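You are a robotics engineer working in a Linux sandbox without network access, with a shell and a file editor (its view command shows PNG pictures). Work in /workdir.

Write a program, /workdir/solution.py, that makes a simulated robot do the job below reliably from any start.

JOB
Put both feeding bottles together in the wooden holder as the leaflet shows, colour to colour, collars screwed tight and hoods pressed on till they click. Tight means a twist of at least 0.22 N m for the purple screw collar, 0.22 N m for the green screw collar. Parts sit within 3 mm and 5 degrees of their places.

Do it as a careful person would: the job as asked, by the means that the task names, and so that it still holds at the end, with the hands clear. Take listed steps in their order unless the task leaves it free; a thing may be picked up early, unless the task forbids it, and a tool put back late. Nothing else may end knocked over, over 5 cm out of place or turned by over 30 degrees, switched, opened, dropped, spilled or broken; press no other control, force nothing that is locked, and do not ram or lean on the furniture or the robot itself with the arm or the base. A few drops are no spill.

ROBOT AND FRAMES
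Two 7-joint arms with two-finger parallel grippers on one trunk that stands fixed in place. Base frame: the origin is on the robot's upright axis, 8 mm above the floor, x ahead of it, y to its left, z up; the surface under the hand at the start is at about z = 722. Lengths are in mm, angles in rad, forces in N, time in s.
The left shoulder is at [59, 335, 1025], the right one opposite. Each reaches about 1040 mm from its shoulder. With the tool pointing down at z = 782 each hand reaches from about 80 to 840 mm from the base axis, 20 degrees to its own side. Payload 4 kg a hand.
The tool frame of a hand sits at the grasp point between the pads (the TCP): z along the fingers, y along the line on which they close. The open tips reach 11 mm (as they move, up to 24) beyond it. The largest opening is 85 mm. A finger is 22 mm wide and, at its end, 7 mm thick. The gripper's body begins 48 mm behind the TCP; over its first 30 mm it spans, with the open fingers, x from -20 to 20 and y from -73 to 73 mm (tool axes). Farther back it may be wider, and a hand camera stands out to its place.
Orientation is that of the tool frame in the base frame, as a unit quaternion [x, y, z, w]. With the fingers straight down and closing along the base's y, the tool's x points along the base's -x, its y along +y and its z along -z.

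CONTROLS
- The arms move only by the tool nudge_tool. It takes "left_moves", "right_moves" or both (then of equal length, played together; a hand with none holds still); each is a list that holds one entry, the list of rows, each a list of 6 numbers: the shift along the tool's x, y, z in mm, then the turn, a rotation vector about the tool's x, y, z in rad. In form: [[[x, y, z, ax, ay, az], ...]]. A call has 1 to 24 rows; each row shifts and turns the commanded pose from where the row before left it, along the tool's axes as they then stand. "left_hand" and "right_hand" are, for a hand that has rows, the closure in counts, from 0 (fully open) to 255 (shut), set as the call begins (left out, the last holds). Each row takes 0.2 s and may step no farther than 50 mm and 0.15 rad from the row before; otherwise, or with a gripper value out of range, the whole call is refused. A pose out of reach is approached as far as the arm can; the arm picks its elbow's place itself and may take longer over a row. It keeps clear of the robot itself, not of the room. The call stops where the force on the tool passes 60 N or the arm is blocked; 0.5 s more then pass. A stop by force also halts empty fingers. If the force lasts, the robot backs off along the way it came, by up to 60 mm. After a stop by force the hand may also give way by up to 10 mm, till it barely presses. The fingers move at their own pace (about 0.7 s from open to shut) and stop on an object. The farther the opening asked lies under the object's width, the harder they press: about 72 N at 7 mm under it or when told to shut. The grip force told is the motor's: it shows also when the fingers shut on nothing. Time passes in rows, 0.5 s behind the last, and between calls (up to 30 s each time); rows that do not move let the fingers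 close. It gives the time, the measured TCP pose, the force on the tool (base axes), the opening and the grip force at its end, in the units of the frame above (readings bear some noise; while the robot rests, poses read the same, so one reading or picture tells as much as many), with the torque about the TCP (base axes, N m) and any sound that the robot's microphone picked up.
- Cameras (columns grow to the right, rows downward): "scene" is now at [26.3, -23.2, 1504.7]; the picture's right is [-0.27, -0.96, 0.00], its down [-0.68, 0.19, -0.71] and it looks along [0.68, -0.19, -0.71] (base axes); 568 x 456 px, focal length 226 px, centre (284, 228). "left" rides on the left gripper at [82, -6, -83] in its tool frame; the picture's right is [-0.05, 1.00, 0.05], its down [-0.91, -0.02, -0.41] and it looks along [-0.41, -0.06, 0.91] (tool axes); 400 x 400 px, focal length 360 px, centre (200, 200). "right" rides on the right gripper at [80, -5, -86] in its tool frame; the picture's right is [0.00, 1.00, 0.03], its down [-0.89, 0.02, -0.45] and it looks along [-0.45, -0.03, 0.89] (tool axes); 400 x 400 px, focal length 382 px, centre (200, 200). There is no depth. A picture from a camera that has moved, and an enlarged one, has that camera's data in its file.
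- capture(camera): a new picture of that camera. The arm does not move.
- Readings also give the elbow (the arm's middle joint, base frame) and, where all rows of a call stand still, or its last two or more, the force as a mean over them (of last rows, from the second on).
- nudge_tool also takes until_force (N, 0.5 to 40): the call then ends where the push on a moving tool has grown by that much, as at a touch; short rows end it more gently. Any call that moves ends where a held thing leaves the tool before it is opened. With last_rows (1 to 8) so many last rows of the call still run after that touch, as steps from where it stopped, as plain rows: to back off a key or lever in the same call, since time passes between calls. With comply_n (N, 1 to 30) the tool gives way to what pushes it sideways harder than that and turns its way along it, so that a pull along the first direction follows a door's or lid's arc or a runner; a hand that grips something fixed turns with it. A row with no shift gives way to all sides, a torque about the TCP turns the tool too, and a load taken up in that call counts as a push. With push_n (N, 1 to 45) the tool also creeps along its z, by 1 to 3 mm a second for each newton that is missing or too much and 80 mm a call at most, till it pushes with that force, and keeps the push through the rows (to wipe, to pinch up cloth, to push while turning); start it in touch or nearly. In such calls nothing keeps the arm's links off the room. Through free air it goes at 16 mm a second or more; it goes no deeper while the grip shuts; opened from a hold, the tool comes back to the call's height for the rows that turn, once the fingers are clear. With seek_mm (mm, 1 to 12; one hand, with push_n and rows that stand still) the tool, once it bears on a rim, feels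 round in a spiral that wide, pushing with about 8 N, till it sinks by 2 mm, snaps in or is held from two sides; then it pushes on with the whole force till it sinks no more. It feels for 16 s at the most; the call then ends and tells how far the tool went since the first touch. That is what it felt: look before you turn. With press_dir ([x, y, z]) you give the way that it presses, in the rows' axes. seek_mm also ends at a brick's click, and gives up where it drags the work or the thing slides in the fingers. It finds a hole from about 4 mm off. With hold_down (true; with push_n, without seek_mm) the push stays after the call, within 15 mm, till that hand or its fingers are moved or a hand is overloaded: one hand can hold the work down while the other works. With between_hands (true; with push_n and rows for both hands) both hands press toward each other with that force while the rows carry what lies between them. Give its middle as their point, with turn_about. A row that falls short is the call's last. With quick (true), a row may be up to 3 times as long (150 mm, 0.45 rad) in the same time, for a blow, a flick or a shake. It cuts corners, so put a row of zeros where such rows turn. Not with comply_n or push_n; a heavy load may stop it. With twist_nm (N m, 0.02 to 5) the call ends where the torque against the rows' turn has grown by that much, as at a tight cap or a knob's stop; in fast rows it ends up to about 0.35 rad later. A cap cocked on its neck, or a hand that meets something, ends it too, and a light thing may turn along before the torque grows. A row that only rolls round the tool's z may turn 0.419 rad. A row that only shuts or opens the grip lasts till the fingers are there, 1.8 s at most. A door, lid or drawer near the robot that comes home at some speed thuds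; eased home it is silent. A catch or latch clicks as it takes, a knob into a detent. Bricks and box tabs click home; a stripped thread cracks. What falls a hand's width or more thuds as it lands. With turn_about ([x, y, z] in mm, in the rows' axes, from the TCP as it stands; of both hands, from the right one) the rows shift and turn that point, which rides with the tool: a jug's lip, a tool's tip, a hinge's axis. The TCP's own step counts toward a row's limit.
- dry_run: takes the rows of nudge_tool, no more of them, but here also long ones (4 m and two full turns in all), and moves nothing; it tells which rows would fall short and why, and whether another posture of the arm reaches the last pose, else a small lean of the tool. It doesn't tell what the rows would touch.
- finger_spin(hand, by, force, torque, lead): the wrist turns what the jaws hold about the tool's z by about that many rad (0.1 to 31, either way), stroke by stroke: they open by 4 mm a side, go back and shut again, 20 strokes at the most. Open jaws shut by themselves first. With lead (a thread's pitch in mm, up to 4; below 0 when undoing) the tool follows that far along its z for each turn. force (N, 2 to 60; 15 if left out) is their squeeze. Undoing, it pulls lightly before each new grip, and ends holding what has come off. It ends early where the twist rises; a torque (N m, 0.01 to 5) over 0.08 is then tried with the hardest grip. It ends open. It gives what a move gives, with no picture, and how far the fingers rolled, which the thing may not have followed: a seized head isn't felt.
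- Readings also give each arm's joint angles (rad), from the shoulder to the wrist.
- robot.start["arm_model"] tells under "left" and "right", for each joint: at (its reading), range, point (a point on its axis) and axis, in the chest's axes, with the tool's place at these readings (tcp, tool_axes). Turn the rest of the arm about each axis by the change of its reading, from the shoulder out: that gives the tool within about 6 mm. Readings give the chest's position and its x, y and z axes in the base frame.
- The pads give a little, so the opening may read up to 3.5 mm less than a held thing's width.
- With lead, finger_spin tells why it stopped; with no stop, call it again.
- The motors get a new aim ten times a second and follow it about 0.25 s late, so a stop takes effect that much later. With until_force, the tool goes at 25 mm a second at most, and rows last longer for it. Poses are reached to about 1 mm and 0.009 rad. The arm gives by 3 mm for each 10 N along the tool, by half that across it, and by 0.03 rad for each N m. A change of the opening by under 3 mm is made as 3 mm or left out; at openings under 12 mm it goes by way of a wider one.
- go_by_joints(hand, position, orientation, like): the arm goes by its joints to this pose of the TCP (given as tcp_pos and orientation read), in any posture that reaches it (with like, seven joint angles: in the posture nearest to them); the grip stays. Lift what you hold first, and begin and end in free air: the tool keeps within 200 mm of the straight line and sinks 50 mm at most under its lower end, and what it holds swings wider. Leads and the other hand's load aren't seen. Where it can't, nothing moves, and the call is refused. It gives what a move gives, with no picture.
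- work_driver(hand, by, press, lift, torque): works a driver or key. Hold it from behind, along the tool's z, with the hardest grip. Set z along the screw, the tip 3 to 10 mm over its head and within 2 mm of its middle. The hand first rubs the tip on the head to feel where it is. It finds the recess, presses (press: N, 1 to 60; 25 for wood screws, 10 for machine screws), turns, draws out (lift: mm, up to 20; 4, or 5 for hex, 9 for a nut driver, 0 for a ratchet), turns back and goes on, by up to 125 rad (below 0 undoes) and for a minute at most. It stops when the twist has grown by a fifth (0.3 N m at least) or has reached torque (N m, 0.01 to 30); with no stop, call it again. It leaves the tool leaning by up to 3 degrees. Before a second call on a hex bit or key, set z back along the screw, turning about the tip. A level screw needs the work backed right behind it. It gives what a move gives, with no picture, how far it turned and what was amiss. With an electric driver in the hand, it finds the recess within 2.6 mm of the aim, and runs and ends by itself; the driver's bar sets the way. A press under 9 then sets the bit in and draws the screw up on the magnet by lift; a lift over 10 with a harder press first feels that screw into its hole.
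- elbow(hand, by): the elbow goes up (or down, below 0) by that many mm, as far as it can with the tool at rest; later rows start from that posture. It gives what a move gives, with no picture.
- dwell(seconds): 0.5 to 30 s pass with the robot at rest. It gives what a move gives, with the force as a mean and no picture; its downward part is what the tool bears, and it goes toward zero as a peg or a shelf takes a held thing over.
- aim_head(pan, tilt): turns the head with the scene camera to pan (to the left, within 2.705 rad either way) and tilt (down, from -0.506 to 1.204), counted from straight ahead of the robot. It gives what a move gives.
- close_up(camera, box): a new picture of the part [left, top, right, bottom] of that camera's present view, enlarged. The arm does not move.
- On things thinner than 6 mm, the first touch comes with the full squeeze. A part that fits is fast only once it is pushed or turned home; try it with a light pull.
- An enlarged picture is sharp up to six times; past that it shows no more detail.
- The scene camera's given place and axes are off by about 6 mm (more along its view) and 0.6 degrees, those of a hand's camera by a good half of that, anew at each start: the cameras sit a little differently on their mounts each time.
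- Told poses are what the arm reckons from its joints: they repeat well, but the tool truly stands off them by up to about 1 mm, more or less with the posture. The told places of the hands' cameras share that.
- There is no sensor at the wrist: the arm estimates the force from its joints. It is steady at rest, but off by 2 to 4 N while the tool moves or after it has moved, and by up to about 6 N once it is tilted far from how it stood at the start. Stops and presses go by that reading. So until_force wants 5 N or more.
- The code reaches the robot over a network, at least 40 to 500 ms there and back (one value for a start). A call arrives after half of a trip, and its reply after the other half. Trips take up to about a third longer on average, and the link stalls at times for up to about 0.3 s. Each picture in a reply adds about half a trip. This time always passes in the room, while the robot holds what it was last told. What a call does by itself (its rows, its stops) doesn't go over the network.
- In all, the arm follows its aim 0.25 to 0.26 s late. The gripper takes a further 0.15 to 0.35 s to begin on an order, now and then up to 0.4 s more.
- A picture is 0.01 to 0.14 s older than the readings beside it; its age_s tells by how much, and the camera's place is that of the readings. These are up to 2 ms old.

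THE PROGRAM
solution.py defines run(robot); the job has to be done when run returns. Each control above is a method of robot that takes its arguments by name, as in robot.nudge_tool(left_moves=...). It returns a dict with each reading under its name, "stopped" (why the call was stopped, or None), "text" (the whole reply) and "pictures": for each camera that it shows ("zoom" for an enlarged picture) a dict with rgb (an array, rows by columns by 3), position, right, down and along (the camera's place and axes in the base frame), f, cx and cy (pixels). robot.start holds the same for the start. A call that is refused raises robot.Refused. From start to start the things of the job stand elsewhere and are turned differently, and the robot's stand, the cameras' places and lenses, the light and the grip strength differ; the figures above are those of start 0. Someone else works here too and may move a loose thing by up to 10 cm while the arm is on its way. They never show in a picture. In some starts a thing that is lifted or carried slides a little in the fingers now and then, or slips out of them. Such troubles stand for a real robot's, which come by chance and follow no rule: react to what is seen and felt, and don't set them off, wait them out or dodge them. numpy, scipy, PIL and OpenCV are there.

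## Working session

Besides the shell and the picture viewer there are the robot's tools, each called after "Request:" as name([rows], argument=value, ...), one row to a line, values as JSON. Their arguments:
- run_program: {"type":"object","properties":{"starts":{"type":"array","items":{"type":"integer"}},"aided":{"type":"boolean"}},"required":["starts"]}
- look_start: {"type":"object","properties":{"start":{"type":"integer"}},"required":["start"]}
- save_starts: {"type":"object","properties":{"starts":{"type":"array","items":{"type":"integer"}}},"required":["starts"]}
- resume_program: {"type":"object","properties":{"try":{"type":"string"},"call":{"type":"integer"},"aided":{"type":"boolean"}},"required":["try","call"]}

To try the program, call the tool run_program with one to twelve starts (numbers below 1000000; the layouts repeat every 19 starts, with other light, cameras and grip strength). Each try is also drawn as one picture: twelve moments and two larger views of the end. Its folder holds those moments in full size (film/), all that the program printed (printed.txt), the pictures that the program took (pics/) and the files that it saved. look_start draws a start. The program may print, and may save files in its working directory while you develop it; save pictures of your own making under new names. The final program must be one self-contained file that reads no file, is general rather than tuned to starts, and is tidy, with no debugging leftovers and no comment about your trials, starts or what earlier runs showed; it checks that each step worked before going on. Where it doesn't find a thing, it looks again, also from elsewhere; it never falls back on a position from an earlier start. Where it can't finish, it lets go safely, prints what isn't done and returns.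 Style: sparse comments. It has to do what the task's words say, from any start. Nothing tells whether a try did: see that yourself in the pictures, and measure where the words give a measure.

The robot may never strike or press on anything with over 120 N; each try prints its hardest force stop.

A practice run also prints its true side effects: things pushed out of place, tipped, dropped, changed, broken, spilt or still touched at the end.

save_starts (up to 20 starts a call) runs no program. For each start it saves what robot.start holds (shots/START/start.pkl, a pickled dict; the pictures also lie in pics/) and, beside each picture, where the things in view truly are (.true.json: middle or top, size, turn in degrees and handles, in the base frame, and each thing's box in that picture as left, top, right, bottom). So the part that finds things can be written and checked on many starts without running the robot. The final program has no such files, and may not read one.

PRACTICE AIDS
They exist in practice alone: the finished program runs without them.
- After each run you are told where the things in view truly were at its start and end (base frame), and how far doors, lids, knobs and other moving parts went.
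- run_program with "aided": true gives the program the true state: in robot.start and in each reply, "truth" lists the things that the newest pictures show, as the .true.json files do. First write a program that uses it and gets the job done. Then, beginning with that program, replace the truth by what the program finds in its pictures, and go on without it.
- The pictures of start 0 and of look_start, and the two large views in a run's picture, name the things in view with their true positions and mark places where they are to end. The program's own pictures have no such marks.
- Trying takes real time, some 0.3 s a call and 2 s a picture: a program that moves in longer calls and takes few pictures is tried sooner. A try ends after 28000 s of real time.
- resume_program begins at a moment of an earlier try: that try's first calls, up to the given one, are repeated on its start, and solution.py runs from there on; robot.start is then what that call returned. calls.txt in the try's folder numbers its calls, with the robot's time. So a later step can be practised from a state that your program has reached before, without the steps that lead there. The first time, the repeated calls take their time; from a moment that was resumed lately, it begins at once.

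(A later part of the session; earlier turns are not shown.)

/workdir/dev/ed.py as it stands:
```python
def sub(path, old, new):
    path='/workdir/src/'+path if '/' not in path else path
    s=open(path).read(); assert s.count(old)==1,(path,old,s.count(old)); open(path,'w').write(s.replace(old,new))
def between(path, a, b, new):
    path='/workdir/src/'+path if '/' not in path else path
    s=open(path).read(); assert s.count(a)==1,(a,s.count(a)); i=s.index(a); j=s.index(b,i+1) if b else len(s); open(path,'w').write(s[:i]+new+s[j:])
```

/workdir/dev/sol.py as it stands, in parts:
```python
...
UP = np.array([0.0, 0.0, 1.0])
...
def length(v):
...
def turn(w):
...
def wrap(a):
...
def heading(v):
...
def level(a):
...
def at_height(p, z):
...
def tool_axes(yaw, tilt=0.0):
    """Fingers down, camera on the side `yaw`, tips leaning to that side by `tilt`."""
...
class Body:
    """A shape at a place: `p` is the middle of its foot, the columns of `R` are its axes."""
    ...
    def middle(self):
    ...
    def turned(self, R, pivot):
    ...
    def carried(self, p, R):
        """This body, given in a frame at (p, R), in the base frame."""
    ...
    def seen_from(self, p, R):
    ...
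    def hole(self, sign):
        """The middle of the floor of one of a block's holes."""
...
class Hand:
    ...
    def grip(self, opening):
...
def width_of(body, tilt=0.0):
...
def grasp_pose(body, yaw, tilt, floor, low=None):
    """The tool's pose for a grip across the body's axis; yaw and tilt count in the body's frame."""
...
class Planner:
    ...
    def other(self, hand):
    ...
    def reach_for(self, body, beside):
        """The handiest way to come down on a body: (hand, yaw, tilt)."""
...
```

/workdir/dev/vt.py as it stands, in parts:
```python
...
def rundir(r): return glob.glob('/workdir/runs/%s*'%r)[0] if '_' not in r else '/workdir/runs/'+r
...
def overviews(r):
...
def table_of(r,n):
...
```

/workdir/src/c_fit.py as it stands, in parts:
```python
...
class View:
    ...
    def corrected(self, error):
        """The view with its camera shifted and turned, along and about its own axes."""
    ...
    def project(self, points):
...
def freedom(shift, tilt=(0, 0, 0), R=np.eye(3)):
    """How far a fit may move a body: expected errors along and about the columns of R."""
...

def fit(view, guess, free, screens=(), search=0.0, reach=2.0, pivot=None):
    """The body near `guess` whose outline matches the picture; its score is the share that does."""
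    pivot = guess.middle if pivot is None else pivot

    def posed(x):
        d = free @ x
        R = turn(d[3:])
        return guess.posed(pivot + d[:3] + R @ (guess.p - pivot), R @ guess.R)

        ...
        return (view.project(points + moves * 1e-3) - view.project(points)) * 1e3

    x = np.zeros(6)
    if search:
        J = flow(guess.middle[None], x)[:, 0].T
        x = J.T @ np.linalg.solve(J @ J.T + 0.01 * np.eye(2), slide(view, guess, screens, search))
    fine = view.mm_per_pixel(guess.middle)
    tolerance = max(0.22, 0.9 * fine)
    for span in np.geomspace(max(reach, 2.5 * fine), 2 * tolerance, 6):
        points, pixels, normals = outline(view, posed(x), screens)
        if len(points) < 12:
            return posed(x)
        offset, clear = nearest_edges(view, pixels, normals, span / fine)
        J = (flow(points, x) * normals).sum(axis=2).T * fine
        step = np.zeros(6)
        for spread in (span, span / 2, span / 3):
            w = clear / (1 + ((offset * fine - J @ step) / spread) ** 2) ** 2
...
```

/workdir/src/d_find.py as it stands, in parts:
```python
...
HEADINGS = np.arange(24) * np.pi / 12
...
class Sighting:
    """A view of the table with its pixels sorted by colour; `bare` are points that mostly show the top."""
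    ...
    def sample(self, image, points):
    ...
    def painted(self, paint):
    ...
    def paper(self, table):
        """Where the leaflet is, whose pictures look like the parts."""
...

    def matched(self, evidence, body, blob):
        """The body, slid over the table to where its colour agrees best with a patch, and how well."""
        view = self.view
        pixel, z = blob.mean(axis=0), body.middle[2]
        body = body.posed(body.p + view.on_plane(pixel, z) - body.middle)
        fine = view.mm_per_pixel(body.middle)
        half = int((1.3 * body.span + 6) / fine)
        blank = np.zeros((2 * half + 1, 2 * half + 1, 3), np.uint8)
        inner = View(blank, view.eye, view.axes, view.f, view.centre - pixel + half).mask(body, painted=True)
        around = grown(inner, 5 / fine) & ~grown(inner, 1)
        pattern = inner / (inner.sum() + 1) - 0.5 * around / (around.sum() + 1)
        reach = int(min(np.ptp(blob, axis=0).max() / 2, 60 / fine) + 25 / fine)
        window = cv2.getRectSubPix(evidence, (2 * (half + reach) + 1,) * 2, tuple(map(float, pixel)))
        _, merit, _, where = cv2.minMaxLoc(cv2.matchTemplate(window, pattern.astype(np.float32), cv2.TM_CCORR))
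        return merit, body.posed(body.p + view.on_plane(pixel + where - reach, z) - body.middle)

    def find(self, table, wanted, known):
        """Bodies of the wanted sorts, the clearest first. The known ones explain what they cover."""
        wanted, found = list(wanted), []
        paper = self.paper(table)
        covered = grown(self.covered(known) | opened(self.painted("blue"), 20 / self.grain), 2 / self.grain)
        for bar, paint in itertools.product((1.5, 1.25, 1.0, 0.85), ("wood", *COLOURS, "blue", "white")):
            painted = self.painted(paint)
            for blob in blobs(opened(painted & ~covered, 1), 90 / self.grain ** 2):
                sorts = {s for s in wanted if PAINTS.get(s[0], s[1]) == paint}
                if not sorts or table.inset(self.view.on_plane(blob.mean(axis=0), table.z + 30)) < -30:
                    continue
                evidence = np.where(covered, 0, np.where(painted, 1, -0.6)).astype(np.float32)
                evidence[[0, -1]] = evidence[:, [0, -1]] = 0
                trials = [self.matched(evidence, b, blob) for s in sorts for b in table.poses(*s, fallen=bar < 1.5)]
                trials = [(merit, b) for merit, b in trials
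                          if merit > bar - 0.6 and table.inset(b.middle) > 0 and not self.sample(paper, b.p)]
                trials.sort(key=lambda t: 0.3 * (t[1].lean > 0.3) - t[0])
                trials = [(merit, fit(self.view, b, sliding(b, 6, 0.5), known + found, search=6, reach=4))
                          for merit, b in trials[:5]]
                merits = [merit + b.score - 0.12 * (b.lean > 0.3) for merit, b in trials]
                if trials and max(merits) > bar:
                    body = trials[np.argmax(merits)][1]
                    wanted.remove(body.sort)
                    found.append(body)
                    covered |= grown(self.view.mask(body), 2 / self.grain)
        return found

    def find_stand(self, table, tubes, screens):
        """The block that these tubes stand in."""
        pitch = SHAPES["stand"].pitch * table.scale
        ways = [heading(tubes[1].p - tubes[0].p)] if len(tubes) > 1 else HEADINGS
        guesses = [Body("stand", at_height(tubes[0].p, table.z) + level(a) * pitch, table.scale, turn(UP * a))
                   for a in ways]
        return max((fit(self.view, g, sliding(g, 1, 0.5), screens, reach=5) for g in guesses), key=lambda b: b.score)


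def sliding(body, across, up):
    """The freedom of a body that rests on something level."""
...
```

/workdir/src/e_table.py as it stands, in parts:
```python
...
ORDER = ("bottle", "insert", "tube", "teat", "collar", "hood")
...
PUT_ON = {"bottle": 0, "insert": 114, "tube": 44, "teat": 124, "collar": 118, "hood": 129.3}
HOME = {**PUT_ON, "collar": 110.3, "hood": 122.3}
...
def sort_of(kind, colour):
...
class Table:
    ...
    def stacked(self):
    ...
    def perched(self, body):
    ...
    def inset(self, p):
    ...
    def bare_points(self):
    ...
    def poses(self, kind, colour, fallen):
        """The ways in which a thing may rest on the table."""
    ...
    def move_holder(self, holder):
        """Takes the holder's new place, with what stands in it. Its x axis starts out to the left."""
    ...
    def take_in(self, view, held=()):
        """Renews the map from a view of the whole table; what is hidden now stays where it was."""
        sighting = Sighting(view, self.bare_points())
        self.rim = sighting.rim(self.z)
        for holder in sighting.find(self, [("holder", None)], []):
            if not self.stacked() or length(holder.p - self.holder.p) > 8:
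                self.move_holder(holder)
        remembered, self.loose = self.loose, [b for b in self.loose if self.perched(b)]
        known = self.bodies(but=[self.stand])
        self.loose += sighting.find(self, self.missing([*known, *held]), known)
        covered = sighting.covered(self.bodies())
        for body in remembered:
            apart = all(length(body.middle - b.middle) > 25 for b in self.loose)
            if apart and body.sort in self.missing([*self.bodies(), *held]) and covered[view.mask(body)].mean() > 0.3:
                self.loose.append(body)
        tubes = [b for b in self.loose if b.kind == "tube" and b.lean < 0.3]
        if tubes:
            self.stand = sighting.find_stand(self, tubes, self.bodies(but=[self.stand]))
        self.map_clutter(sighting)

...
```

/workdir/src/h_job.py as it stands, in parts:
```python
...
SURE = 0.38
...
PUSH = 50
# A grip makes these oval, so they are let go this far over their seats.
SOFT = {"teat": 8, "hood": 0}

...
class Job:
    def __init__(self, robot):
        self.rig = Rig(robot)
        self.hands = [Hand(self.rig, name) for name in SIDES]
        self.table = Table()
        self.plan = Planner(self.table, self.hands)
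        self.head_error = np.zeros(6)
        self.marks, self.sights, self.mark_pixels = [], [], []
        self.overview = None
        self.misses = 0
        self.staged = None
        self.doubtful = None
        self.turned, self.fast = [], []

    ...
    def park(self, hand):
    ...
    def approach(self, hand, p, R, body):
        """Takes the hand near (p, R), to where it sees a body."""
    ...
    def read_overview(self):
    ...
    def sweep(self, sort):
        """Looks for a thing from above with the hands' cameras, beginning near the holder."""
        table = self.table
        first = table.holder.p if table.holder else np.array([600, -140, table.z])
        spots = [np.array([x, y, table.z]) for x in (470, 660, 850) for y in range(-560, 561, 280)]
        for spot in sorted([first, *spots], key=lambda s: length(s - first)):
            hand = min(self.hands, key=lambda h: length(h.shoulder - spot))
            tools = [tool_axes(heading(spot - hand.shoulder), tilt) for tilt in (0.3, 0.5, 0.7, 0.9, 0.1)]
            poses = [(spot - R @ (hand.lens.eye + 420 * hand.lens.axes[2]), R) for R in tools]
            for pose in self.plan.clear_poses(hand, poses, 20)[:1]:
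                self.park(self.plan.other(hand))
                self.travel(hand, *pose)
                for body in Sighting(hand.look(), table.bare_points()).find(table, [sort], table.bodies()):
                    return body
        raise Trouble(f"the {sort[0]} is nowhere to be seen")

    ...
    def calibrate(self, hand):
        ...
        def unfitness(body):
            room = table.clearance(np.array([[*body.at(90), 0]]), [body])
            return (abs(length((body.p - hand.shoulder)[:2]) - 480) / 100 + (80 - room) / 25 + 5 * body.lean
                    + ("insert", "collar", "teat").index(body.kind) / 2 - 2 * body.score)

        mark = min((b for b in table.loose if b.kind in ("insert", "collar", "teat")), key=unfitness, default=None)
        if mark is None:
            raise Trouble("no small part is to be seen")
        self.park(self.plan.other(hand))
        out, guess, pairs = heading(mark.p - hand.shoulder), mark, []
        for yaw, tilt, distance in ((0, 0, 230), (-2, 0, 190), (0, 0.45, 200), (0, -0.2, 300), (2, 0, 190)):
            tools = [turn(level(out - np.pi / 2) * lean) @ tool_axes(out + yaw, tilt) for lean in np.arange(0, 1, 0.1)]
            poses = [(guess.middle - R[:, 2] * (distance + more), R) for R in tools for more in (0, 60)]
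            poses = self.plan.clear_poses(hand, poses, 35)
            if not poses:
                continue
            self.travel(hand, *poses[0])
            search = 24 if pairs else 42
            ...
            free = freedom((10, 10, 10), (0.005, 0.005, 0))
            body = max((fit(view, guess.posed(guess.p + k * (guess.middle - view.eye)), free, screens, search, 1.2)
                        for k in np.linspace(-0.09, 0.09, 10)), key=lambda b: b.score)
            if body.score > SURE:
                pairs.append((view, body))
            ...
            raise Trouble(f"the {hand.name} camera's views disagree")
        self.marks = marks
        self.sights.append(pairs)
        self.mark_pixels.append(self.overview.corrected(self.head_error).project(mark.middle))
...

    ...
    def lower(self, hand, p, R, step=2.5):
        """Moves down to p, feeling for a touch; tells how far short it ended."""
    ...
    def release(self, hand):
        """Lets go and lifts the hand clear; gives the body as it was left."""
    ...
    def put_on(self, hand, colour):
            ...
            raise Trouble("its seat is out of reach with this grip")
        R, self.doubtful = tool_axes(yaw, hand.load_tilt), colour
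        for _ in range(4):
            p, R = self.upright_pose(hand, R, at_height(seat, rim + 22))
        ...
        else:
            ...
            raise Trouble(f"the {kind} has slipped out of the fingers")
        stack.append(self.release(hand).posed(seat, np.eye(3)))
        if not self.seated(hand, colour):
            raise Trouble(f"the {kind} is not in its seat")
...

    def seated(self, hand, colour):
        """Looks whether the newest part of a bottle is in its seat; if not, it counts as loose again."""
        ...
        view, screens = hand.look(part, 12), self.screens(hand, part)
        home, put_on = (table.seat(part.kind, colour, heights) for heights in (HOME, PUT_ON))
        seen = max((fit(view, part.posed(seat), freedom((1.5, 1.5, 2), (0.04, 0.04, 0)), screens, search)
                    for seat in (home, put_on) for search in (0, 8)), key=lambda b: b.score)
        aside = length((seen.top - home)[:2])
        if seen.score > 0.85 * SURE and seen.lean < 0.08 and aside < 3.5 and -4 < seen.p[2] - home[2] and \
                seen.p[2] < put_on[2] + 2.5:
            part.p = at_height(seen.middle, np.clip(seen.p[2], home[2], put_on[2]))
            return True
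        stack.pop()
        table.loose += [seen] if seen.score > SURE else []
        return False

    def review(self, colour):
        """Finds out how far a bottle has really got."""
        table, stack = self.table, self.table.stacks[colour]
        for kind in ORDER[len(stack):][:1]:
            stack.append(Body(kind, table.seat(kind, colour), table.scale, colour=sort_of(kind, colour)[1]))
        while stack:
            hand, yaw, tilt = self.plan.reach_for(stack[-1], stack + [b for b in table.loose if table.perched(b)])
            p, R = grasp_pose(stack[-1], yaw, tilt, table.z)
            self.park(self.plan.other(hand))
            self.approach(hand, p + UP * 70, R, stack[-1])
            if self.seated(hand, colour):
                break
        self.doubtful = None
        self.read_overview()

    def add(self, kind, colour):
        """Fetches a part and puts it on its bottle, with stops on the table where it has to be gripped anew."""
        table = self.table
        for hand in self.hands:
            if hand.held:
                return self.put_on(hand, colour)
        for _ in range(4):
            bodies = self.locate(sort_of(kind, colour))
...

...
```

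View /workdir/m.png

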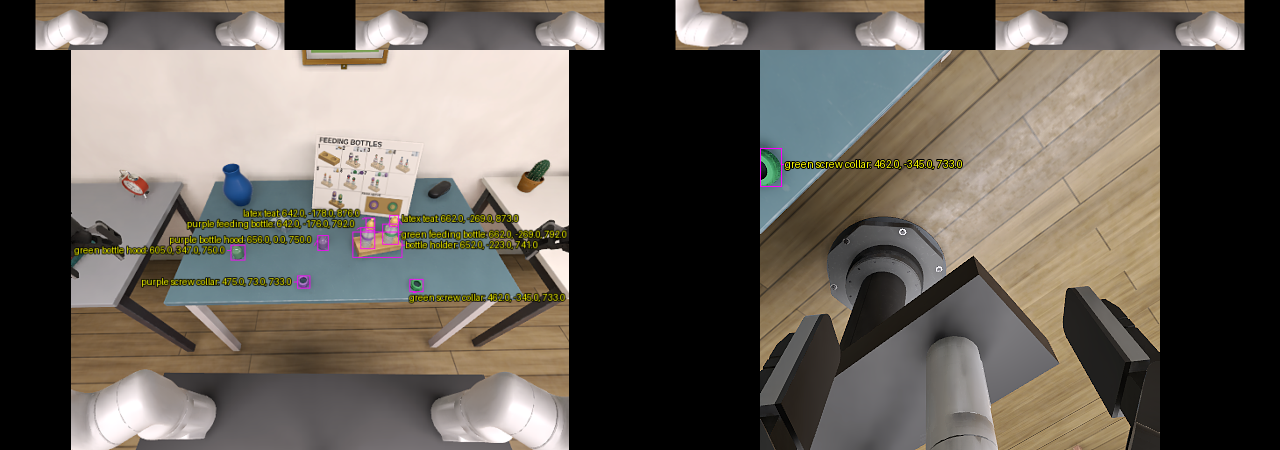

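```bash
cd /workdir/dev && python3 - <<'EOF'
from ed import *
sub('c_fit.py','np.geomspace(max(reach, 2.5 * fine), ','np.geomspace(max(reach, 2.5 * fine, search / 16), ')
F='d_find.py'
sub(F,'''    def matched(self, evidence, body, blob):
        """The body, slid over the table to where its colour agrees best with a patch, and how well."""
        view = self.view
        pixel, z = blob.mean(axis=0), body.middle[2]
''','''    def matched(self, evidence, body, pixel, reach):
        """How well a body's colour agrees with the evidence within `reach` mm of a pixel, and the body there."""
        view, z = self.view, body.middle[2]
''')
sub(F,'''        reach = int(min(np.ptp(blob, axis=0).max() / 2, 60 / fine) + 25 / fine)
''','''        reach = int(reach / fine)
''')
sub(F,'''                trials = [self.matched(evidence, b, blob) for s in sorts for b in table.poses(*s, fallen=bar < 1.5)]
                trials = [(merit, b) for merit, b in trials
                          if merit > bar - 0.6 and table.inset(b.middle) > 0 and not self.sample(paper, b.p)]
''','''                reach = 25 + min(np.ptp(blob, axis=0).max() * self.grain / 2, 60)
                trials = [self.matched(evidence, b, blob.mean(axis=0), reach)
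                          for s in sorts for b in table.poses(*s, fallen=bar < 1.5)]
                trials = [(merit, b) for merit, b in trials if merit > bar - 0.6 and table.inset(b.middle) > 0
                          and not self.sample(paper, b.top if b.kind == "holder" else b.p)]
''')
sub(F,'''    def find_stand(''','''    def follow_holder(self, table):
        """The holder, sought round its last place; the bottles in it may hide much of it."""
        old = table.holder
        evidence = np.float32(self.painted("wood")) - self.painted("table") - 2 * np.float32(self.paper(table))
        trials = [self.matched(evidence, b, self.view.project(old.middle), 130) for b in table.poses(*old.sort, False)]
        options = []
        for merit, body in sorted(trials, key=lambda t: -t[0])[:5]:
            screens = [b.seen_from(old.p, old.R).carried(body.p, body.R) for b in table.stacked()]
            body = fit(self.view, body, sliding(body, 6, 0.5), screens, search=10, reach=4)
            options.append((merit + body.score, body))
        return max(options, key=lambda option: option[0])[1]

    def find_stand(''')
T='e_table.py'
between(T,'        for holder in sighting.find(self, [("holder", None)], []):','        remembered, self','''        if self.stacked():
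            holder = sighting.follow_holder(self)
            moved = max(min(length(holder.hole(a) - self.holder.hole(b)) for a in (1, -1)) for b in (1, -1))
            if holder.score > 0.3 and moved > 6:
                self.move_holder(holder)
        else:
            for holder in sighting.find(self, [("holder", None)], []):
                self.move_holder(holder)
''')
J='h_job.py'
sub(J,'''        stack.append(self.release(hand).posed(seat, np.eye(3)))
''','''        if kind == "teat":
            hand.grip(width_of(hand.held) + 2.5)
            self.lower(hand, p - UP * 7, R)
        stack.append(self.release(hand).posed(seat, np.eye(3)))
''')
sub(J,'''# A grip makes these oval, so they are let go this far over their seats.
''','''# A grip makes these oval, so it is loosened this far over their seats and they are pushed home.
''')
between(J,'''        home, put_on = (table.seat(part.kind''','    def add(','''        home, put_on = (table.seat(part.kind, colour, heights) for heights in (HOME, PUT_ON))
        free = freedom((1.5, 1.5, 2), (0.04, 0.04, 0))
        seen = clearest(fit(view, part.posed(seat), free, screens, search)
                        for seat in (home, put_on) for search in (0, 8))
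        for lift, lean, a in itertools.product((7, 18), (0.1, 0.4, 0.7), HEADINGS[::4]):
            if seen.score < 0.5:
                askew = part.posed(put_on + UP * lift)
                askew = fit(view, askew.turned(turn(level(a) * lean), askew.middle), 3 * free, screens, 16, 3)
                seen = askew if askew.score > max(seen.score + 0.1, SURE) else seen
        centred = seen.lean < 0.08 and length((seen.top - home)[:2]) < 3.5
        if seen.score > 0.85 * SURE and centred and home[2] - 4.5 < seen.p[2] < put_on[2] + 2.5:
            part.p = at_height(seen.middle, np.clip(seen.p[2], home[2], put_on[2]))
            return True
        stack.pop()
        table.loose += [seen] if seen.score > SURE else []
        return False

    def review(self, colour):
        """Finds out how far a bottle has really got."""
        table, stack = self.table, self.table.stacks[colour]
        for kind in ORDER[len(stack):][:1]:
            stack.append(Body(kind, table.seat(kind, colour), table.scale, colour=sort_of(kind, colour)[1]))
        before = list(table.loose)
        while stack and set(table.loose) <= set(before):
            hand, yaw, tilt = self.plan.reach_for(stack[-1], stack + [b for b in table.loose if table.perched(b)])
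            p, R = grasp_pose(stack[-1], yaw, tilt, table.z)
            self.park(self.plan.other(hand))
            self.approach(hand, p + UP * 70, R, stack[-1])
            if self.seated(hand, colour):
                break
        self.doubtful = None
        self.read_overview()

''')
sub(J,'''        table = self.table
        for hand in self.hands:
            if hand.held:
                return self.put_on(hand, colour)
''','''        table, self.doubtful = self.table, colour
        for hand in self.hands:
            if hand.held:
                return self.put_on(hand, colour)
''')
sub(J,'''        R, self.doubtful = tool_axes(yaw, hand.load_tilt), colour
''','''        R = tool_axes(yaw, hand.load_tilt)
''')
sub(J,'''            body = max((fit(view, guess.posed(guess.p + k * (guess.middle - view.eye)), free, screens, search, 1.2)
                        for k in np.linspace(-0.09, 0.09, 10)), key=lambda b: b.score)
''','''            body = clearest(fit(view, guess.posed(guess.p + k * (guess.middle - view.eye)), free, screens, search)
                            for k in np.linspace(-0.12, 0.12, 13))
''')
sub('c_fit.py','''def fit(view''','''def clearest(bodies):
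    return max(bodies, key=lambda body: body.score)


def fit(view''')
sub(F,'''        return max((fit(self.view, g, sliding(g, 1, 0.5), screens, reach=5) for g in guesses), key=lambda b: b.score)''','''        return clearest(fit(self.view, g, sliding(g, 1, 0.5), screens, reach=5) for g in guesses)''')
sub(J,'''                    + ("insert", "collar", "teat").index(body.kind) / 2 - 2 * body.score)
''','''                    + ("insert", "collar", "teat").index(body.kind) / 2 - 2 * body.score
                    + 3 * sum(length(body.p - p) < 20 for p in self.poor_marks))
''')
sub(J,'''        out, guess, pairs = heading(mark.p - hand.shoulder), mark, []
''','''        self.poor_marks.append(mark.p)
        out, guess, pairs = heading(mark.p - hand.shoulder), mark, []
''')
sub(J,'''        self.marks = marks
''','''        self.marks, self.poor_marks = marks, []
''')
sub(J,'''self.marks, self.sights, self.mark_pixels = [], [], []''','''self.marks, self.sights, self.mark_pixels, self.poor_marks = [], [], [], []''')
EOF
./build.sh d && cat > t11.py <<'EOF'
from vt import *
rng=np.random.default_rng(0)
for r,n,k in (('025_start4',186,1),('025_start1',None,1),('022_start0',259,0)):
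    n=n or int(sorted(glob.glob(rundir(r)+'/state*'))[-1][-8:-4]); v=overviews(r)[k]
    for i in range(4):
        t,S=table_of(r,n); true=t.holder; d=level(rng.uniform(0,7))*100*(i>0)
        t.move_holder(true.posed(true.p+d,turn(UP*rng.uniform(-.5,.5)*(i>0))@true.R))
        h=Sighting(v.corrected(S['head']),t.bare_points()).follow_holder(t)
        print(r,'%.2f'%h.score,h.p-true.p,'%.3f'%wrap(2*(heading(h.R[:,0])-heading(true.R[:,0]))))
EOF
python3 t11.py; python3 t9.py 2>&1 | tail -9 | cut -c1-200
```

```text
025_start4 0.85 [-0.52  0.32  0.  ] 0.006
025_start4 0.88 [-1.63  0.1   0.08] 0.004
025_start4 0.90 [-1.59  0.09  0.08] 0.004
025_start4 0.79 [-0.35  0.35 -0.04] 0.006
025_start1 0.80 [0.54 0.69 0.05] -0.006
025_start1 0.81 [0.21 0.62 0.1 ] -0.006
025_start1 0.78 [0.16 0.62 0.1 ] 0.005
025_start1 0.81 [0.49 0.54 0.05] -0.004
022_start0 0.82 [-1.17 -0.67 -0.07] 0.006
022_start0 0.82 [-1.14 -0.66 -0.08] 0.004
022_start0 0.79 [-1.27 -0.53 -0.02] 0.001
022_start0 0.82 [-1.26 -0.67 -0.06] -0.001
19 1.8s missing [] mean [18.18  9.66] max [2.91 7.86] ho0.00 st0.79 te0.70 te0.70 ho0.62 co0.70 bo0.71 ho0.64 co0.70 bo0.72 in0.79 in0.77 tu0.64 tu0.66
20 1.7s missing [] mean [3.03 1.81] max [3.84 3.68] ho0.00 st0.92 te0.73 te0.83 ho0.67 co0.74 bo0.81 ho0.69 co0.76 bo0.75 in0.78 in0.80 tu0.69 tu0.70
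21 1.9s missing [] mean [11.7   3.34] max [5.64 2.89] ho0.00 st0.80 te0.72 te0.67 bo0.75 co0.75 ho0.65 co0.79 bo0.74 in0.79 in0.77 tu0.67 tu0.66 ho0.69
22 1.5s missing [] mean [13.93 -2.14] max [8.53 5.54] ho0.00 st0.74 te0.80 te0.80 ho0.62 co0.73 bo0.69 ho0.66 co0.71 bo0.61 in0.81 in0.81 tu0.71 tu0.67
23 2.1s missing [] mean [-6.93  8.13] max [2.69 2.45] ho0.00 st0.93 te0.74 te0.74 ho0.65 co0.75 bo0.74 co0.76 bo0.75 in0.85 ho0.64 tu0.64 tu0.68 in0.79
24 2.4s missing [] mean [-5.44  2.96] max [1.95 6.28] ho0.00 st0.79 te0.70 te0.70 ho0.71 co0.77 bo0.73 ho0.65 co0.75 bo0.64 in0.80 in0.79 tu0.69 tu0.70
25 2.1s missing [] mean [-0.56 -3.22] max [2.27 3.65] ho0.00 st0.82 te0.67 te0.72 ho0.72 co0.75 bo0.70 ho0.62 bo0.69 in0.78 in0.80 tu0.66 tu0.67 co0.74
26 1.8s missing [] mean [-0.68  5.26] max [4.19 5.69] ho0.00 st0.69 te0.69 te0.68 ho0.65 co0.74 bo0.67 ho0.56 co0.71 bo0.62 in0.79 in0.78 tu0.66 tu0.66
```

Request:
run_program(starts=[2,4,3,5], aided=true)

```text
start 2: the program ran to its end; ended at 353 s after 211 calls; force stops 0; side effects: none; picture: runs/026_start2/film.png
truly, at the start (base frame, mm): bottle holder middle [701.0, -307.0, 751.0], turned 97.0 degrees; purple feeding bottle middle [500.0, 247.0, 791.0], turned -92.0 degrees; vent insert middle [783.0, 171.0, 743.0], turned 25.0 degrees; vent tube middle [708.0, 346.0, 786.0], turned 176.0 degrees; latex teat middle [537.0, -115.0, 755.0], turned 6.0 degrees; green feeding bottle middle [583.0, -537.0, 791.0], turned 170.0 degrees; vent insert middle [510.0, -38.0, 743.0], turned -46.0 degrees; vent tube middle [707.0, 300.0, 786.0], turned -128.0 degrees; latex teat middle [631.0, -78.0, 755.0], turned -176.0 degrees; purple screw collar middle [628.0, 14.0, 743.0], turned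 172.0 degrees; purple bottle hood middle [566.0, 258.0, 759.0], turned 109.0 degrees; green screw collar middle [466.0, -257.0, 743.0], turned -172.0 degrees; green bottle hood middle [676.0, 204.0, 759.0], turned -51.0 degrees
truly, at the end (base frame, mm): bottle holder middle [701.0, -307.0, 751.0], turned 97.0 degrees; purple feeding bottle middle [695.0, -260.0, 800.0], turned -167.0 degrees; vent insert middle [787.0, 81.0, 743.0], turned 25.0 degrees; vent tube middle [708.0, 346.0, 786.0], turned 176.0 degrees; latex teat middle [537.0, -115.0, 755.0], turned 6.0 degrees; green feeding bottle middle [707.0, -354.0, 800.0], turned -175.0 degrees; vent insert middle [707.0, -354.0, 859.0], turned -75.0 degrees; vent tube middle [707.0, 300.0, 786.0], turned -128.0 degrees; latex teat middle [631.0, -78.0, 755.0], turned -176.0 degrees; purple screw collar middle [628.0, 14.0, 743.0], turned 172.0 degrees; purple bottle hood middle [566.0, 258.0, 759.0], turned 109.0 degrees; green screw collar middle [466.0, -257.0, 743.0], turned -172.0 degrees; green bottle hood middle [676.0, 204.0, 759.0], turned -51.0 degrees
While placing the insert of the purple bottle: the insert is not where it was seen
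While placing the insert of the purple bottle: the insert is not where it was seen
While placing the insert of the purple bottle: the insert is out of reach
While placing the insert of the purple bottle: the insert is not where it was seen
While placing the insert of the purple bottle: the insert is not where it was seen
While placing the insert of the purple bottle: the insert is out of reach
While placing the insert of the purple bottle: the insert is not where it was seen
While placing the insert of the purple bottle: the insert is not where it was seen
Not done: placing the insert of the purple bottle, placing the tube of the green bottle, placing the tube of the purple bottle, placing the teat of the green bottle, placing the teat of the purple bottle, placing the green collar, fastening the green collar, placing the purple collar, fastening the purple collar, placing the green hood, fastening the green hood, placing the purple hood, fastening the purple hood
real 310 cpu 57

start 4: the program ran to its end; ended at 1203 s after 718 calls; force stops 1, the hardest at 71 N; side effects: none; picture: runs/026_start4/film.png
truly, at the start (base frame, mm): bottle holder middle [688.0, -16.0, 756.0], turned 12.0 degrees; purple feeding bottle middle [550.0, 350.0, 797.0], turned 112.0 degrees; vent insert middle [776.0, 202.0, 748.0], turned 18.0 degrees; vent tube middle [668.0, 181.0, 792.0], turned -78.0 degrees; latex teat middle [715.0, 343.0, 760.0], turned 41.0 degrees; green feeding bottle middle [619.0, -260.0, 797.0], turned 9.0 degrees; vent insert middle [669.0, -153.0, 748.0], turned 37.0 degrees; vent tube middle [703.0, 147.0, 792.0], turned -9.0 degrees; latex teat middle [576.0, 250.0, 760.0], turned -83.0 degrees; purple screw collar middle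 [639.0, -371.0, 747.0], turned -122.0 degrees; purple bottle hood middle [515.0, -193.0, 764.0], turned 128.0 degrees; green screw collar middle [488.0, 103.0, 747.0], turned -151.0 degrees; green bottle hood middle [721.0, -267.0, 764.0], turned -157.0 degrees; tube stand middle [685.0, 164.0, 756.0], turned -44.0 degrees
truly, at the end (base frame, mm): bottle holder middle [668.0, 3.0, 756.0], turned -12.0 degrees; purple feeding bottle middle [473.0, 30.0, 763.0], turned -124.0 degrees; vent insert middle [525.0, -4.0, 761.0], turned -124.0 degrees; vent tube middle [502.0, 13.0, 762.0], turned 54.0 degrees; latex teat middle [621.0, 14.0, 891.0], turned -28.0 degrees; green feeding bottle middle [622.0, 13.0, 807.0], turned 17.0 degrees; latex teat middle [576.0, 250.0, 760.0], turned -83.0 degrees; purple screw collar middle [521.0, -1.0, 762.0], turned 57.0 degrees; purple bottle hood middle [515.0, -193.0, 764.0], turned 128.0 degrees; green screw collar middle [488.0, 103.0, 747.0], turned -151.0 degrees; green bottle hood middle [721.0, -267.0, 764.0], turned -157.0 degrees
While placing the teat of the purple bottle: the teat is not in its seat
While placing the teat of the purple bottle: the insert is not where it was
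While placing the purple collar: the collar does not go into its seat
While fastening the purple collar: the collar has not come tight yet
While placing the purple collar: the teat is not where it was
While placing the purple collar: the left hand was stopped on its way
While placing the purple collar: the left hand was stopped on its way
While placing the teat of the purple bottle: the teat is not where it was seen
While placing the teat of the purple bottle: the teat is not where it was seen
While placing the teat of the purple bottle: the teat is out of reach
While placing the teat of the purple bottle: the teat is not where it was seen
While placing the teat of the purple bottle: the teat is not where it was seen
While placing the teat of the purple bottle: the teat is out of reach
Not done: placing the teat of the purple bottle, placing the purple collar, fastening the purple collar, placing the green collar, fastening the green collar, placing the purple hood, fastening the purple hood, placing the green hood, fastening the green hood
real 1443 cpu 88

start 3: the program ran to its end; ended at 1841 s after 995 calls; force stops 4, the hardest at 92 N; side effects: none; picture: runs/026_start3/film.png
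truly, at the start (base frame, mm): bottle holder middle [540.0, -209.0, 749.0], turned -89.0 degrees; purple feeding bottle middle [439.0, -144.0, 795.0], turned 158.0 degrees; vent insert middle [392.0, -377.0, 740.0], turned -158.0 degrees; vent tube middle [770.0, 190.0, 790.0], turned -157.0 degrees; latex teat middle [693.0, -280.0, 754.0], turned -55.0 degrees; green feeding bottle middle [388.0, -501.0, 795.0], turned -64.0 degrees; vent insert middle [384.0, -299.0, 740.0], turned 84.0 degrees; vent tube middle [795.0, 142.0, 790.0], turned 108.0 degrees; latex teat middle [647.0, -508.0, 754.0], turned 162.0 degrees; purple screw collar middle [558.0, 230.0, 740.0], turned -94.0 degrees; purple bottle hood middle [476.0, 56.0, 758.0], turned -102.0 degrees; green screw collar middle [703.0, -98.0, 740.0], turned 72.0 degrees; green bottle hood middle [636.0, 43.0, 758.0], turned -101.0 degrees
truly, at the end (base frame, mm): bottle holder middle [429.0, -96.0, 749.0], turned -63.0 degrees; purple feeding bottle middle [406.0, -49.0, 806.0], turned 0.0 degrees; vent insert middle [572.0, 127.0, 756.0], turned -14.0 degrees; vent tube middle [406.0, -49.0, 841.0], turned 41.0 degrees; latex teat middle [579.0, 151.0, 755.0], turned -14.0 degrees; green feeding bottle middle [555.0, 62.0, 757.0], turned -16.0 degrees; vent tube middle [565.0, 98.0, 754.0], turned 165.0 degrees; latex teat middle [406.0, -48.0, 898.0], turned -20.0 degrees; purple screw collar middle [406.0, -49.0, 868.0], turned -8.0 degrees; purple bottle hood middle [473.0, 62.0, 758.0], turned -105.0 degrees; green screw collar middle [571.0, 123.0, 756.0], turned -15.0 degrees; green bottle hood middle [689.0, 18.0, 758.0], turned -101.0 degrees
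ert of the purple bottle: the insert is not in its seat
While placing the teat of the green bottle: the fingers missed the teat
While placing the teat of the green bottle: the teat is not where it was seen
While placing the teat of the green bottle: the teat is not where it was seen
While fastening the purple collar: the collar has not come tight yet
While fastening the green collar: the collar has not come tight yet
While placing the green hood: the hood is not where it was seen
While placing the green collar: the teat is not where it was
While placing the green collar: the teat is not where it was
While placing the green collar: the right hand was stopped on its way
While placing the green collar: the right hand was stopped on its way: stopped (right hand): the force on the tool passed its limit at 83 N (the readings are from after the stop); the commanded pose is now the measured one
While placing the green collar: the right hand was stopped on its way: stopped (right hand): the force on the tool passed its limit at 72 N (the readings are from after the stop); the commanded pose is now the measured one
While placing the green collar: the right hand was stopped on its way: stopped (right hand): the force on the tool passed its limit at 92 N (the readings are from after the stop); the commanded pose is now the measured one
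While placing the green collar: the right hand was stopped on its way: stopped (right hand): the held thing left the tool; the commanded pose is now the measured one
While placing the green bottle: the bottle does not sit in the fingers as it should
While placing the green bottle: the bottle does not sit in the fingers as it should
While placing the green bottle: the fingers met something beside the bottle
While placing the green bottle: the bottle lies another way than it seemed to
While placing the green bottle: the bottle lies another way than it seemed to
While placing the green bottle: the bottle lies another way than it seemed to
While placing the green bottle: the bottle lies another way than it seemed to
While placing the green bottle: the bottle lies another way than it seemed to
Not done: placing the green bottle, placing the insert of the green bottle, placing the tube of the green bottle, placing the teat of the green bottle, placing the green collar, fastening the green collar, fastening the purple collar, placing the green hood, fastening the green hood, placing the purple hood, fastening the purple hood
real 2974 cpu 168

start 5: the program ran to its end; ended at 539 s after 358 calls; force stops 0; side effects: none; picture: runs/026_start5/film.png
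truly, at the start (base frame, mm): bottle holder middle [577.0, -165.0, 755.0], turned -96.0 degrees; purple feeding bottle middle [826.0, 186.0, 795.0], turned 74.0 degrees; vent insert middle [541.0, 45.0, 747.0], turned -25.0 degrees; vent tube middle [713.0, 236.0, 791.0], turned 14.0 degrees; latex teat middle [511.0, 92.0, 760.0], turned -84.0 degrees; green feeding bottle middle [436.0, -475.0, 795.0], turned -138.0 degrees; vent insert middle [451.0, -297.0, 747.0], turned 121.0 degrees; vent tube middle [725.0, 191.0, 791.0], turned 168.0 degrees; latex teat middle [608.0, -297.0, 760.0], turned 142.0 degrees; purple screw collar middle [578.0, 255.0, 747.0], turned -128.0 degrees; purple bottle hood middle [724.0, 75.0, 763.0], turned 81.0 degrees; green screw collar middle [448.0, -129.0, 747.0], turned 115.0 degrees; green bottle hood middle [533.0, -429.0, 763.0], turned -18.0 degrees; leaflet middle [829.0, -216.0, 867.0], turned -79.0 degrees; tube stand middle [719.0, 213.0, 755.0], turned -76.0 degrees
truly, at the end (base frame, mm): bottle holder middle [577.0, -165.0, 755.0], turned -96.0 degrees; purple feeding bottle middle [581.0, -118.0, 805.0], turned 43.0 degrees; vent insert middle [581.0, -118.0, 864.0], turned -74.0 degrees; vent tube middle [582.0, -117.0, 836.0], turned -1.0 degrees; latex teat middle [539.0, 19.0, 748.0], turned -40.0 degrees; green feeding bottle middle [572.0, -213.0, 805.0], turned -98.0 degrees; vent insert middle [573.0, -212.0, 864.0], turned 135.0 degrees; vent tube middle [573.0, -212.0, 836.0], turned 156.0 degrees; latex teat middle [587.0, -273.0, 760.0], turned 160.0 degrees; purple screw collar middle [578.0, 255.0, 747.0], turned -128.0 degrees; purple bottle hood middle [724.0, 75.0, 763.0], turned 81.0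 degrees; green screw collar middle [448.0, -129.0, 747.0], turned 115.0 degrees; green bottle hood middle [533.0, -429.0, 763.0], turned -18.0 degrees
While placing the teat of the purple bottle: the fingers missed the teat
While placing the teat of the green bottle: the teat did not come up with the hand
While placing the teat of the green bottle: the teat is not where it was seen
While placing the teat of the green bottle: the teat is not where it was seen
While placing the teat of the green bottle: the fingers missed the teat
While placing the teat of the green bottle: the teat is not where it was seen
While placing the teat of the green bottle: the teat is not where it was seen
While placing the teat of the green bottle: the teat did not come up with the hand
While placing the teat of the green bottle: the teat is not where it was seen
Not done: placing the teat of the green bottle, placing the purple collar, fastening the purple collar, placing the green collar, fastening the green collar, placing the purple hood, fastening the purple hood, placing the green hood, fastening the green hood
real 473 cpu 57
```

```bash
cd /workdir; cat > dev/tr <<'EOF'
#!/bin/bash
# tr RUN BEFORE MAX [FROM]: context before troubles
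/workdir/dev/lg $1 ${4:-0} 99999 | grep -v "read_overview" | sed 's/ERR ((/E/; s/nudge_tool //; s/stopped in row \([0-9]*\) ([a-z]* hand): the/r\1/' | grep -m${3:-3} -B${2:-5} TROUBLE
EOF
chmod +x dev/tr; dev/tr 026_start2 6 2; grep read_over runs/026_start2/log.txt | sed -n 4,5p | grep -o "insert[^:]*:[0-9.]*"; echo; dev/tr 026_start5 4 3
```

```text
103 carry -> ((1.07 left 0.60 4.97 5.50) 0.18)
103 carry -> ((0.33 left 0.15 6.02 5.76) 0.18)
103 t=194 pick left insert/[786.8 173.9 733.7]^0.00 6.02 0.15
107 fit insert 0.65 p [782.62 170.58 733.67] moved [-4.19 -3.27 -0.01] lean 0.000 E[-0.37, -0.42, 0.01]), 0)
111 lower -> short -0.7 off [0.68 0.19] F [-0.7 0. 0.6]
112 fit insert 0.03 p [783.71 176.67 733.69] moved [1.08 6.09 0.02] lean 0.000 E[-3.29, 95.67, 0.04]), 0)
112 TROUBLE in pick the insert is not where it was seen
--
125 fit insert 0.46 p [694.58 -261.71 849.26] moved [-0.45 -1.87 -0.26] lean 0.474 E[-8.61, 94.21, -1.43]), 0)
125 seated -> False
125 t=225 add insert purple
125 carry -> ((1.61 right 0.45 5.67 0.00) 1.35)
125 t=225 pick right insert/[695.8 -258.4 850.3]^0.40 5.67 0.45
128 fit insert 0.19 p [696.44 -258.7 850.23] moved [0.65 -0.35 -0.1 ] lean 0.401 E[-7.62, 93.12, -0.17]), 0)
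128 TROUBLE in pick the insert is not where it was seen
insert/[789.9  83.4 733.7]^0.00:0.79
insert/[ 695.8 -258.4  850.3]^0.40:0.43

189 fit teat 0.73 p [510.93 92.77 737.41] moved [-0.97 1.33 -0.99] lean 0.001 E[-0.06, 0.8 , -1.09]), 0)
193 lower -> short -0.1 off [-0.05 -0. ] F [-0.2 -0.4 0.4]
194 fit teat 0.73 p [510.3 92.51 736.34] moved [-0.63 -0.27 -1.08] lean 0.002 E[-0.68, 0.55, -2.16]), 0)
196 grip -> right asked 21.8 got 21.9 F 2
197 TROUBLE in pick the fingers missed the teat
--
217 lower -> short 0.1 off [-0. -0.14] F [-0.8 -1. -1. ]
218 fit teat 0.72 p [509.68 93.56 736.49] moved [-0.41 -0.14 -0.94] lean 0.002 E[-0.3 , 0.6 , -2.01]), 0)
222 > right r3 held thing left the tool; the comma [508.8, 93.7, 765.6] [-0.7, -0.5, 0.7]
222 grip -> right asked 21.8 got 21.6 F 4
223 TROUBLE in pick the teat did not come up with the hand
--
236 t=379 add teat green
236 carry -> ((1.11 right 0.30 5.75 0.26) 0.95)
236 t=379 pick right teat/[572.3 -211. 859. ]^0.42 5.75 0.30
239 fit teat 0.33 p [572.78 -211.33 858.82] moved [0.45 -0.33 -0.15] lean 0.422 E[-28.16, 80.42, 118.44]), 0)
239 TROUBLE in pick the teat is not where it was seen
```

```bash
cd /workdir && W=150 dev/tr 026_start4 7 6; python3 dev/mont.py 3 400 runs/026_start2/f0125_*.png runs/026_start5/f023[56]_*.png runs/026_start5/f0218_*.png
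```

```text
202 fit insert 0.82 p [735.83 -5.7 859.56] moved [-0.35 0.26 0.45] lean 0.001 E[-1.17, -0.7 , 1.3 ]), 0)
203 fit teat 0.71 p [705.83 -6.26 910.96] moved [-0.14 -0.32 0.37] lean 0.011 E[-0.96, -0.15, 1.35]), 0)
207 lower -> short 0.5 off [0.09 0.19] F [-0.1 0.5 1.8]
209 > left touch 7 [730.7, -3.1, 899.2] [1.1, 0.4, 2.4]
210 lower -> short 6.6 off [0.29 -0.21] F [0.2 0.6 7.4]
213 fit teat 0.83 p [736.1 -6.03 874.1 ] moved [0.27 -0.33 5.24] lean 0.051 E[-1.03, -0.08, 0.46]), 3)
213 seated -> False
213 TROUBLE in put_on the teat is not in its seat
--
226 t=421 pick right teat/[735.5 -6.9 872.7]^0.05 0.52 0.30
229 fit teat 0.82 p [736.05 -6.6 872.63] moved [0.54 0.31 -0.05] lean 0.054 E[-1.15, -0.57, -1.01]), 3)
233 lower -> short -0.7 off [-0.46 0.83] F [1.5 -1.5 -1. ]
234 fit teat 0.80 p [735.99 -6.77 872.81] moved [-0.06 -0.17 0.18] lean 0.054 E[-1.23, -0.74, -0.83]), 3)
238 grip -> right asked 22.9 got 25.8 F 26
239 t=441 put_on right purple
241 fit insert 0.22 p [737.91 -13.5 859.13] moved [2.08 -7.8 0.01] lean 0.000 E[0.91, 20.5 , -36.13]), 3)
241 TROUBLE in put_on the insert is not where it was
--
326 lower -> short 3.6 off [0.53 -0.3 ] F [-0.9 -2.5 3.4]
331 fit teat 0.52 p [738.03 -9.84 868.88] moved [0.29 0.12 0.03] lean 0.000 E[96.04, 18.16, 0.27]), 0)
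332 fit collar 0.69 p [717.11 -30.63 936.13] moved [0.46 0.18 0.35] lean 0.004 E[-0.86, -0.63, 0.38]), 1)
338 lower -> short 4.2 off [1.17 0.9 ] F [-2.2 -0.5 6. ]
341 fit teat 0.48 p [738.31 -9.79 868.97] moved [0.28 0.05 0.12] lean 0.000 E[96.31, 18.22, 0.36]), 0)
342 fit collar 0.70 p [738.36 -40.1 970.53] moved [0.05 -0.44 0.26] lean 0.004 E[-0.66, -1.08, 0.78]), 1)
348 lower -> short 4.0 off [0.08 -0.06] F [-2.1 -1.3 5. ]
349 TROUBLE in put_on the collar does not go into its seat
--
518 press -> ((([2.4 , 1.68, 31.5 ]), False), ([736.1, -16.1, 882.2]), ([-4.4, -2.7, 31.7]))
524 grip -> right asked 0.0 got 45.2 F 92
531 press -> ((([2.48, -0.16, 31.5 ]), False), ([735.9, -16.3, 882.4]), ([-8.7, -6. , 31. ]))
532 > right r3 torque grew by the amount asked; th [736.1, -16.0, 883.0] [-1.9, -0.9, 0.8]
533 turn_home -> True
535 fit collar 0.75 p [734.86 -13.81 854.69] moved [-3.44 -4.3 -0.83] lean 0.013 E[-0.1 , -0.93, -0.06]), 0)
535 seated -> False
535 TROUBLE in screw the collar has not come tight yet
--
581 lower -> short 19.0 off [0.31 -0.76] F [-0.4 2. 0.3]
584 fit teat 0.34 p [737.58 -25.34 868.87] moved [0.93 -2.75 0.02] lean 0.001 E[99.57, -11.33, 0.26]), 0)
585 fit collar 0.72 p [757.72 -44.36 969.74] moved [-0.18 -1.14 -0.03] lean 0.015 E[-1.19, -0.46, 0.98]), 0)
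591 > left touch 8 [731.7, -20.8, 909.1] [-0.3, 1.5, 2.2]
592 > left touch 5 [731.5, -20.7, 909.2] [0.0, 1.8, 0.9]
592 lower -> short 19.1 off [-0.17 -0.32] F [0. 1.8 0.9]
595 fit teat 0.32 p [739.81 -28.17 868.73] moved [2.23 -2.83 -0.13] lean 0.000 E[101.81, -14.17, 0.12]), 0)
595 TROUBLE in put_on the teat is not where it was
595 t=987 recover False
596 t=989 put_aside left
598 > left r6 force on the tool passed its limit a [533.2, -5.6, 873.7] [-0.6, 2.0, 0.7]
598 TROUBLE in put_aside the left hand was stopped on its way
```

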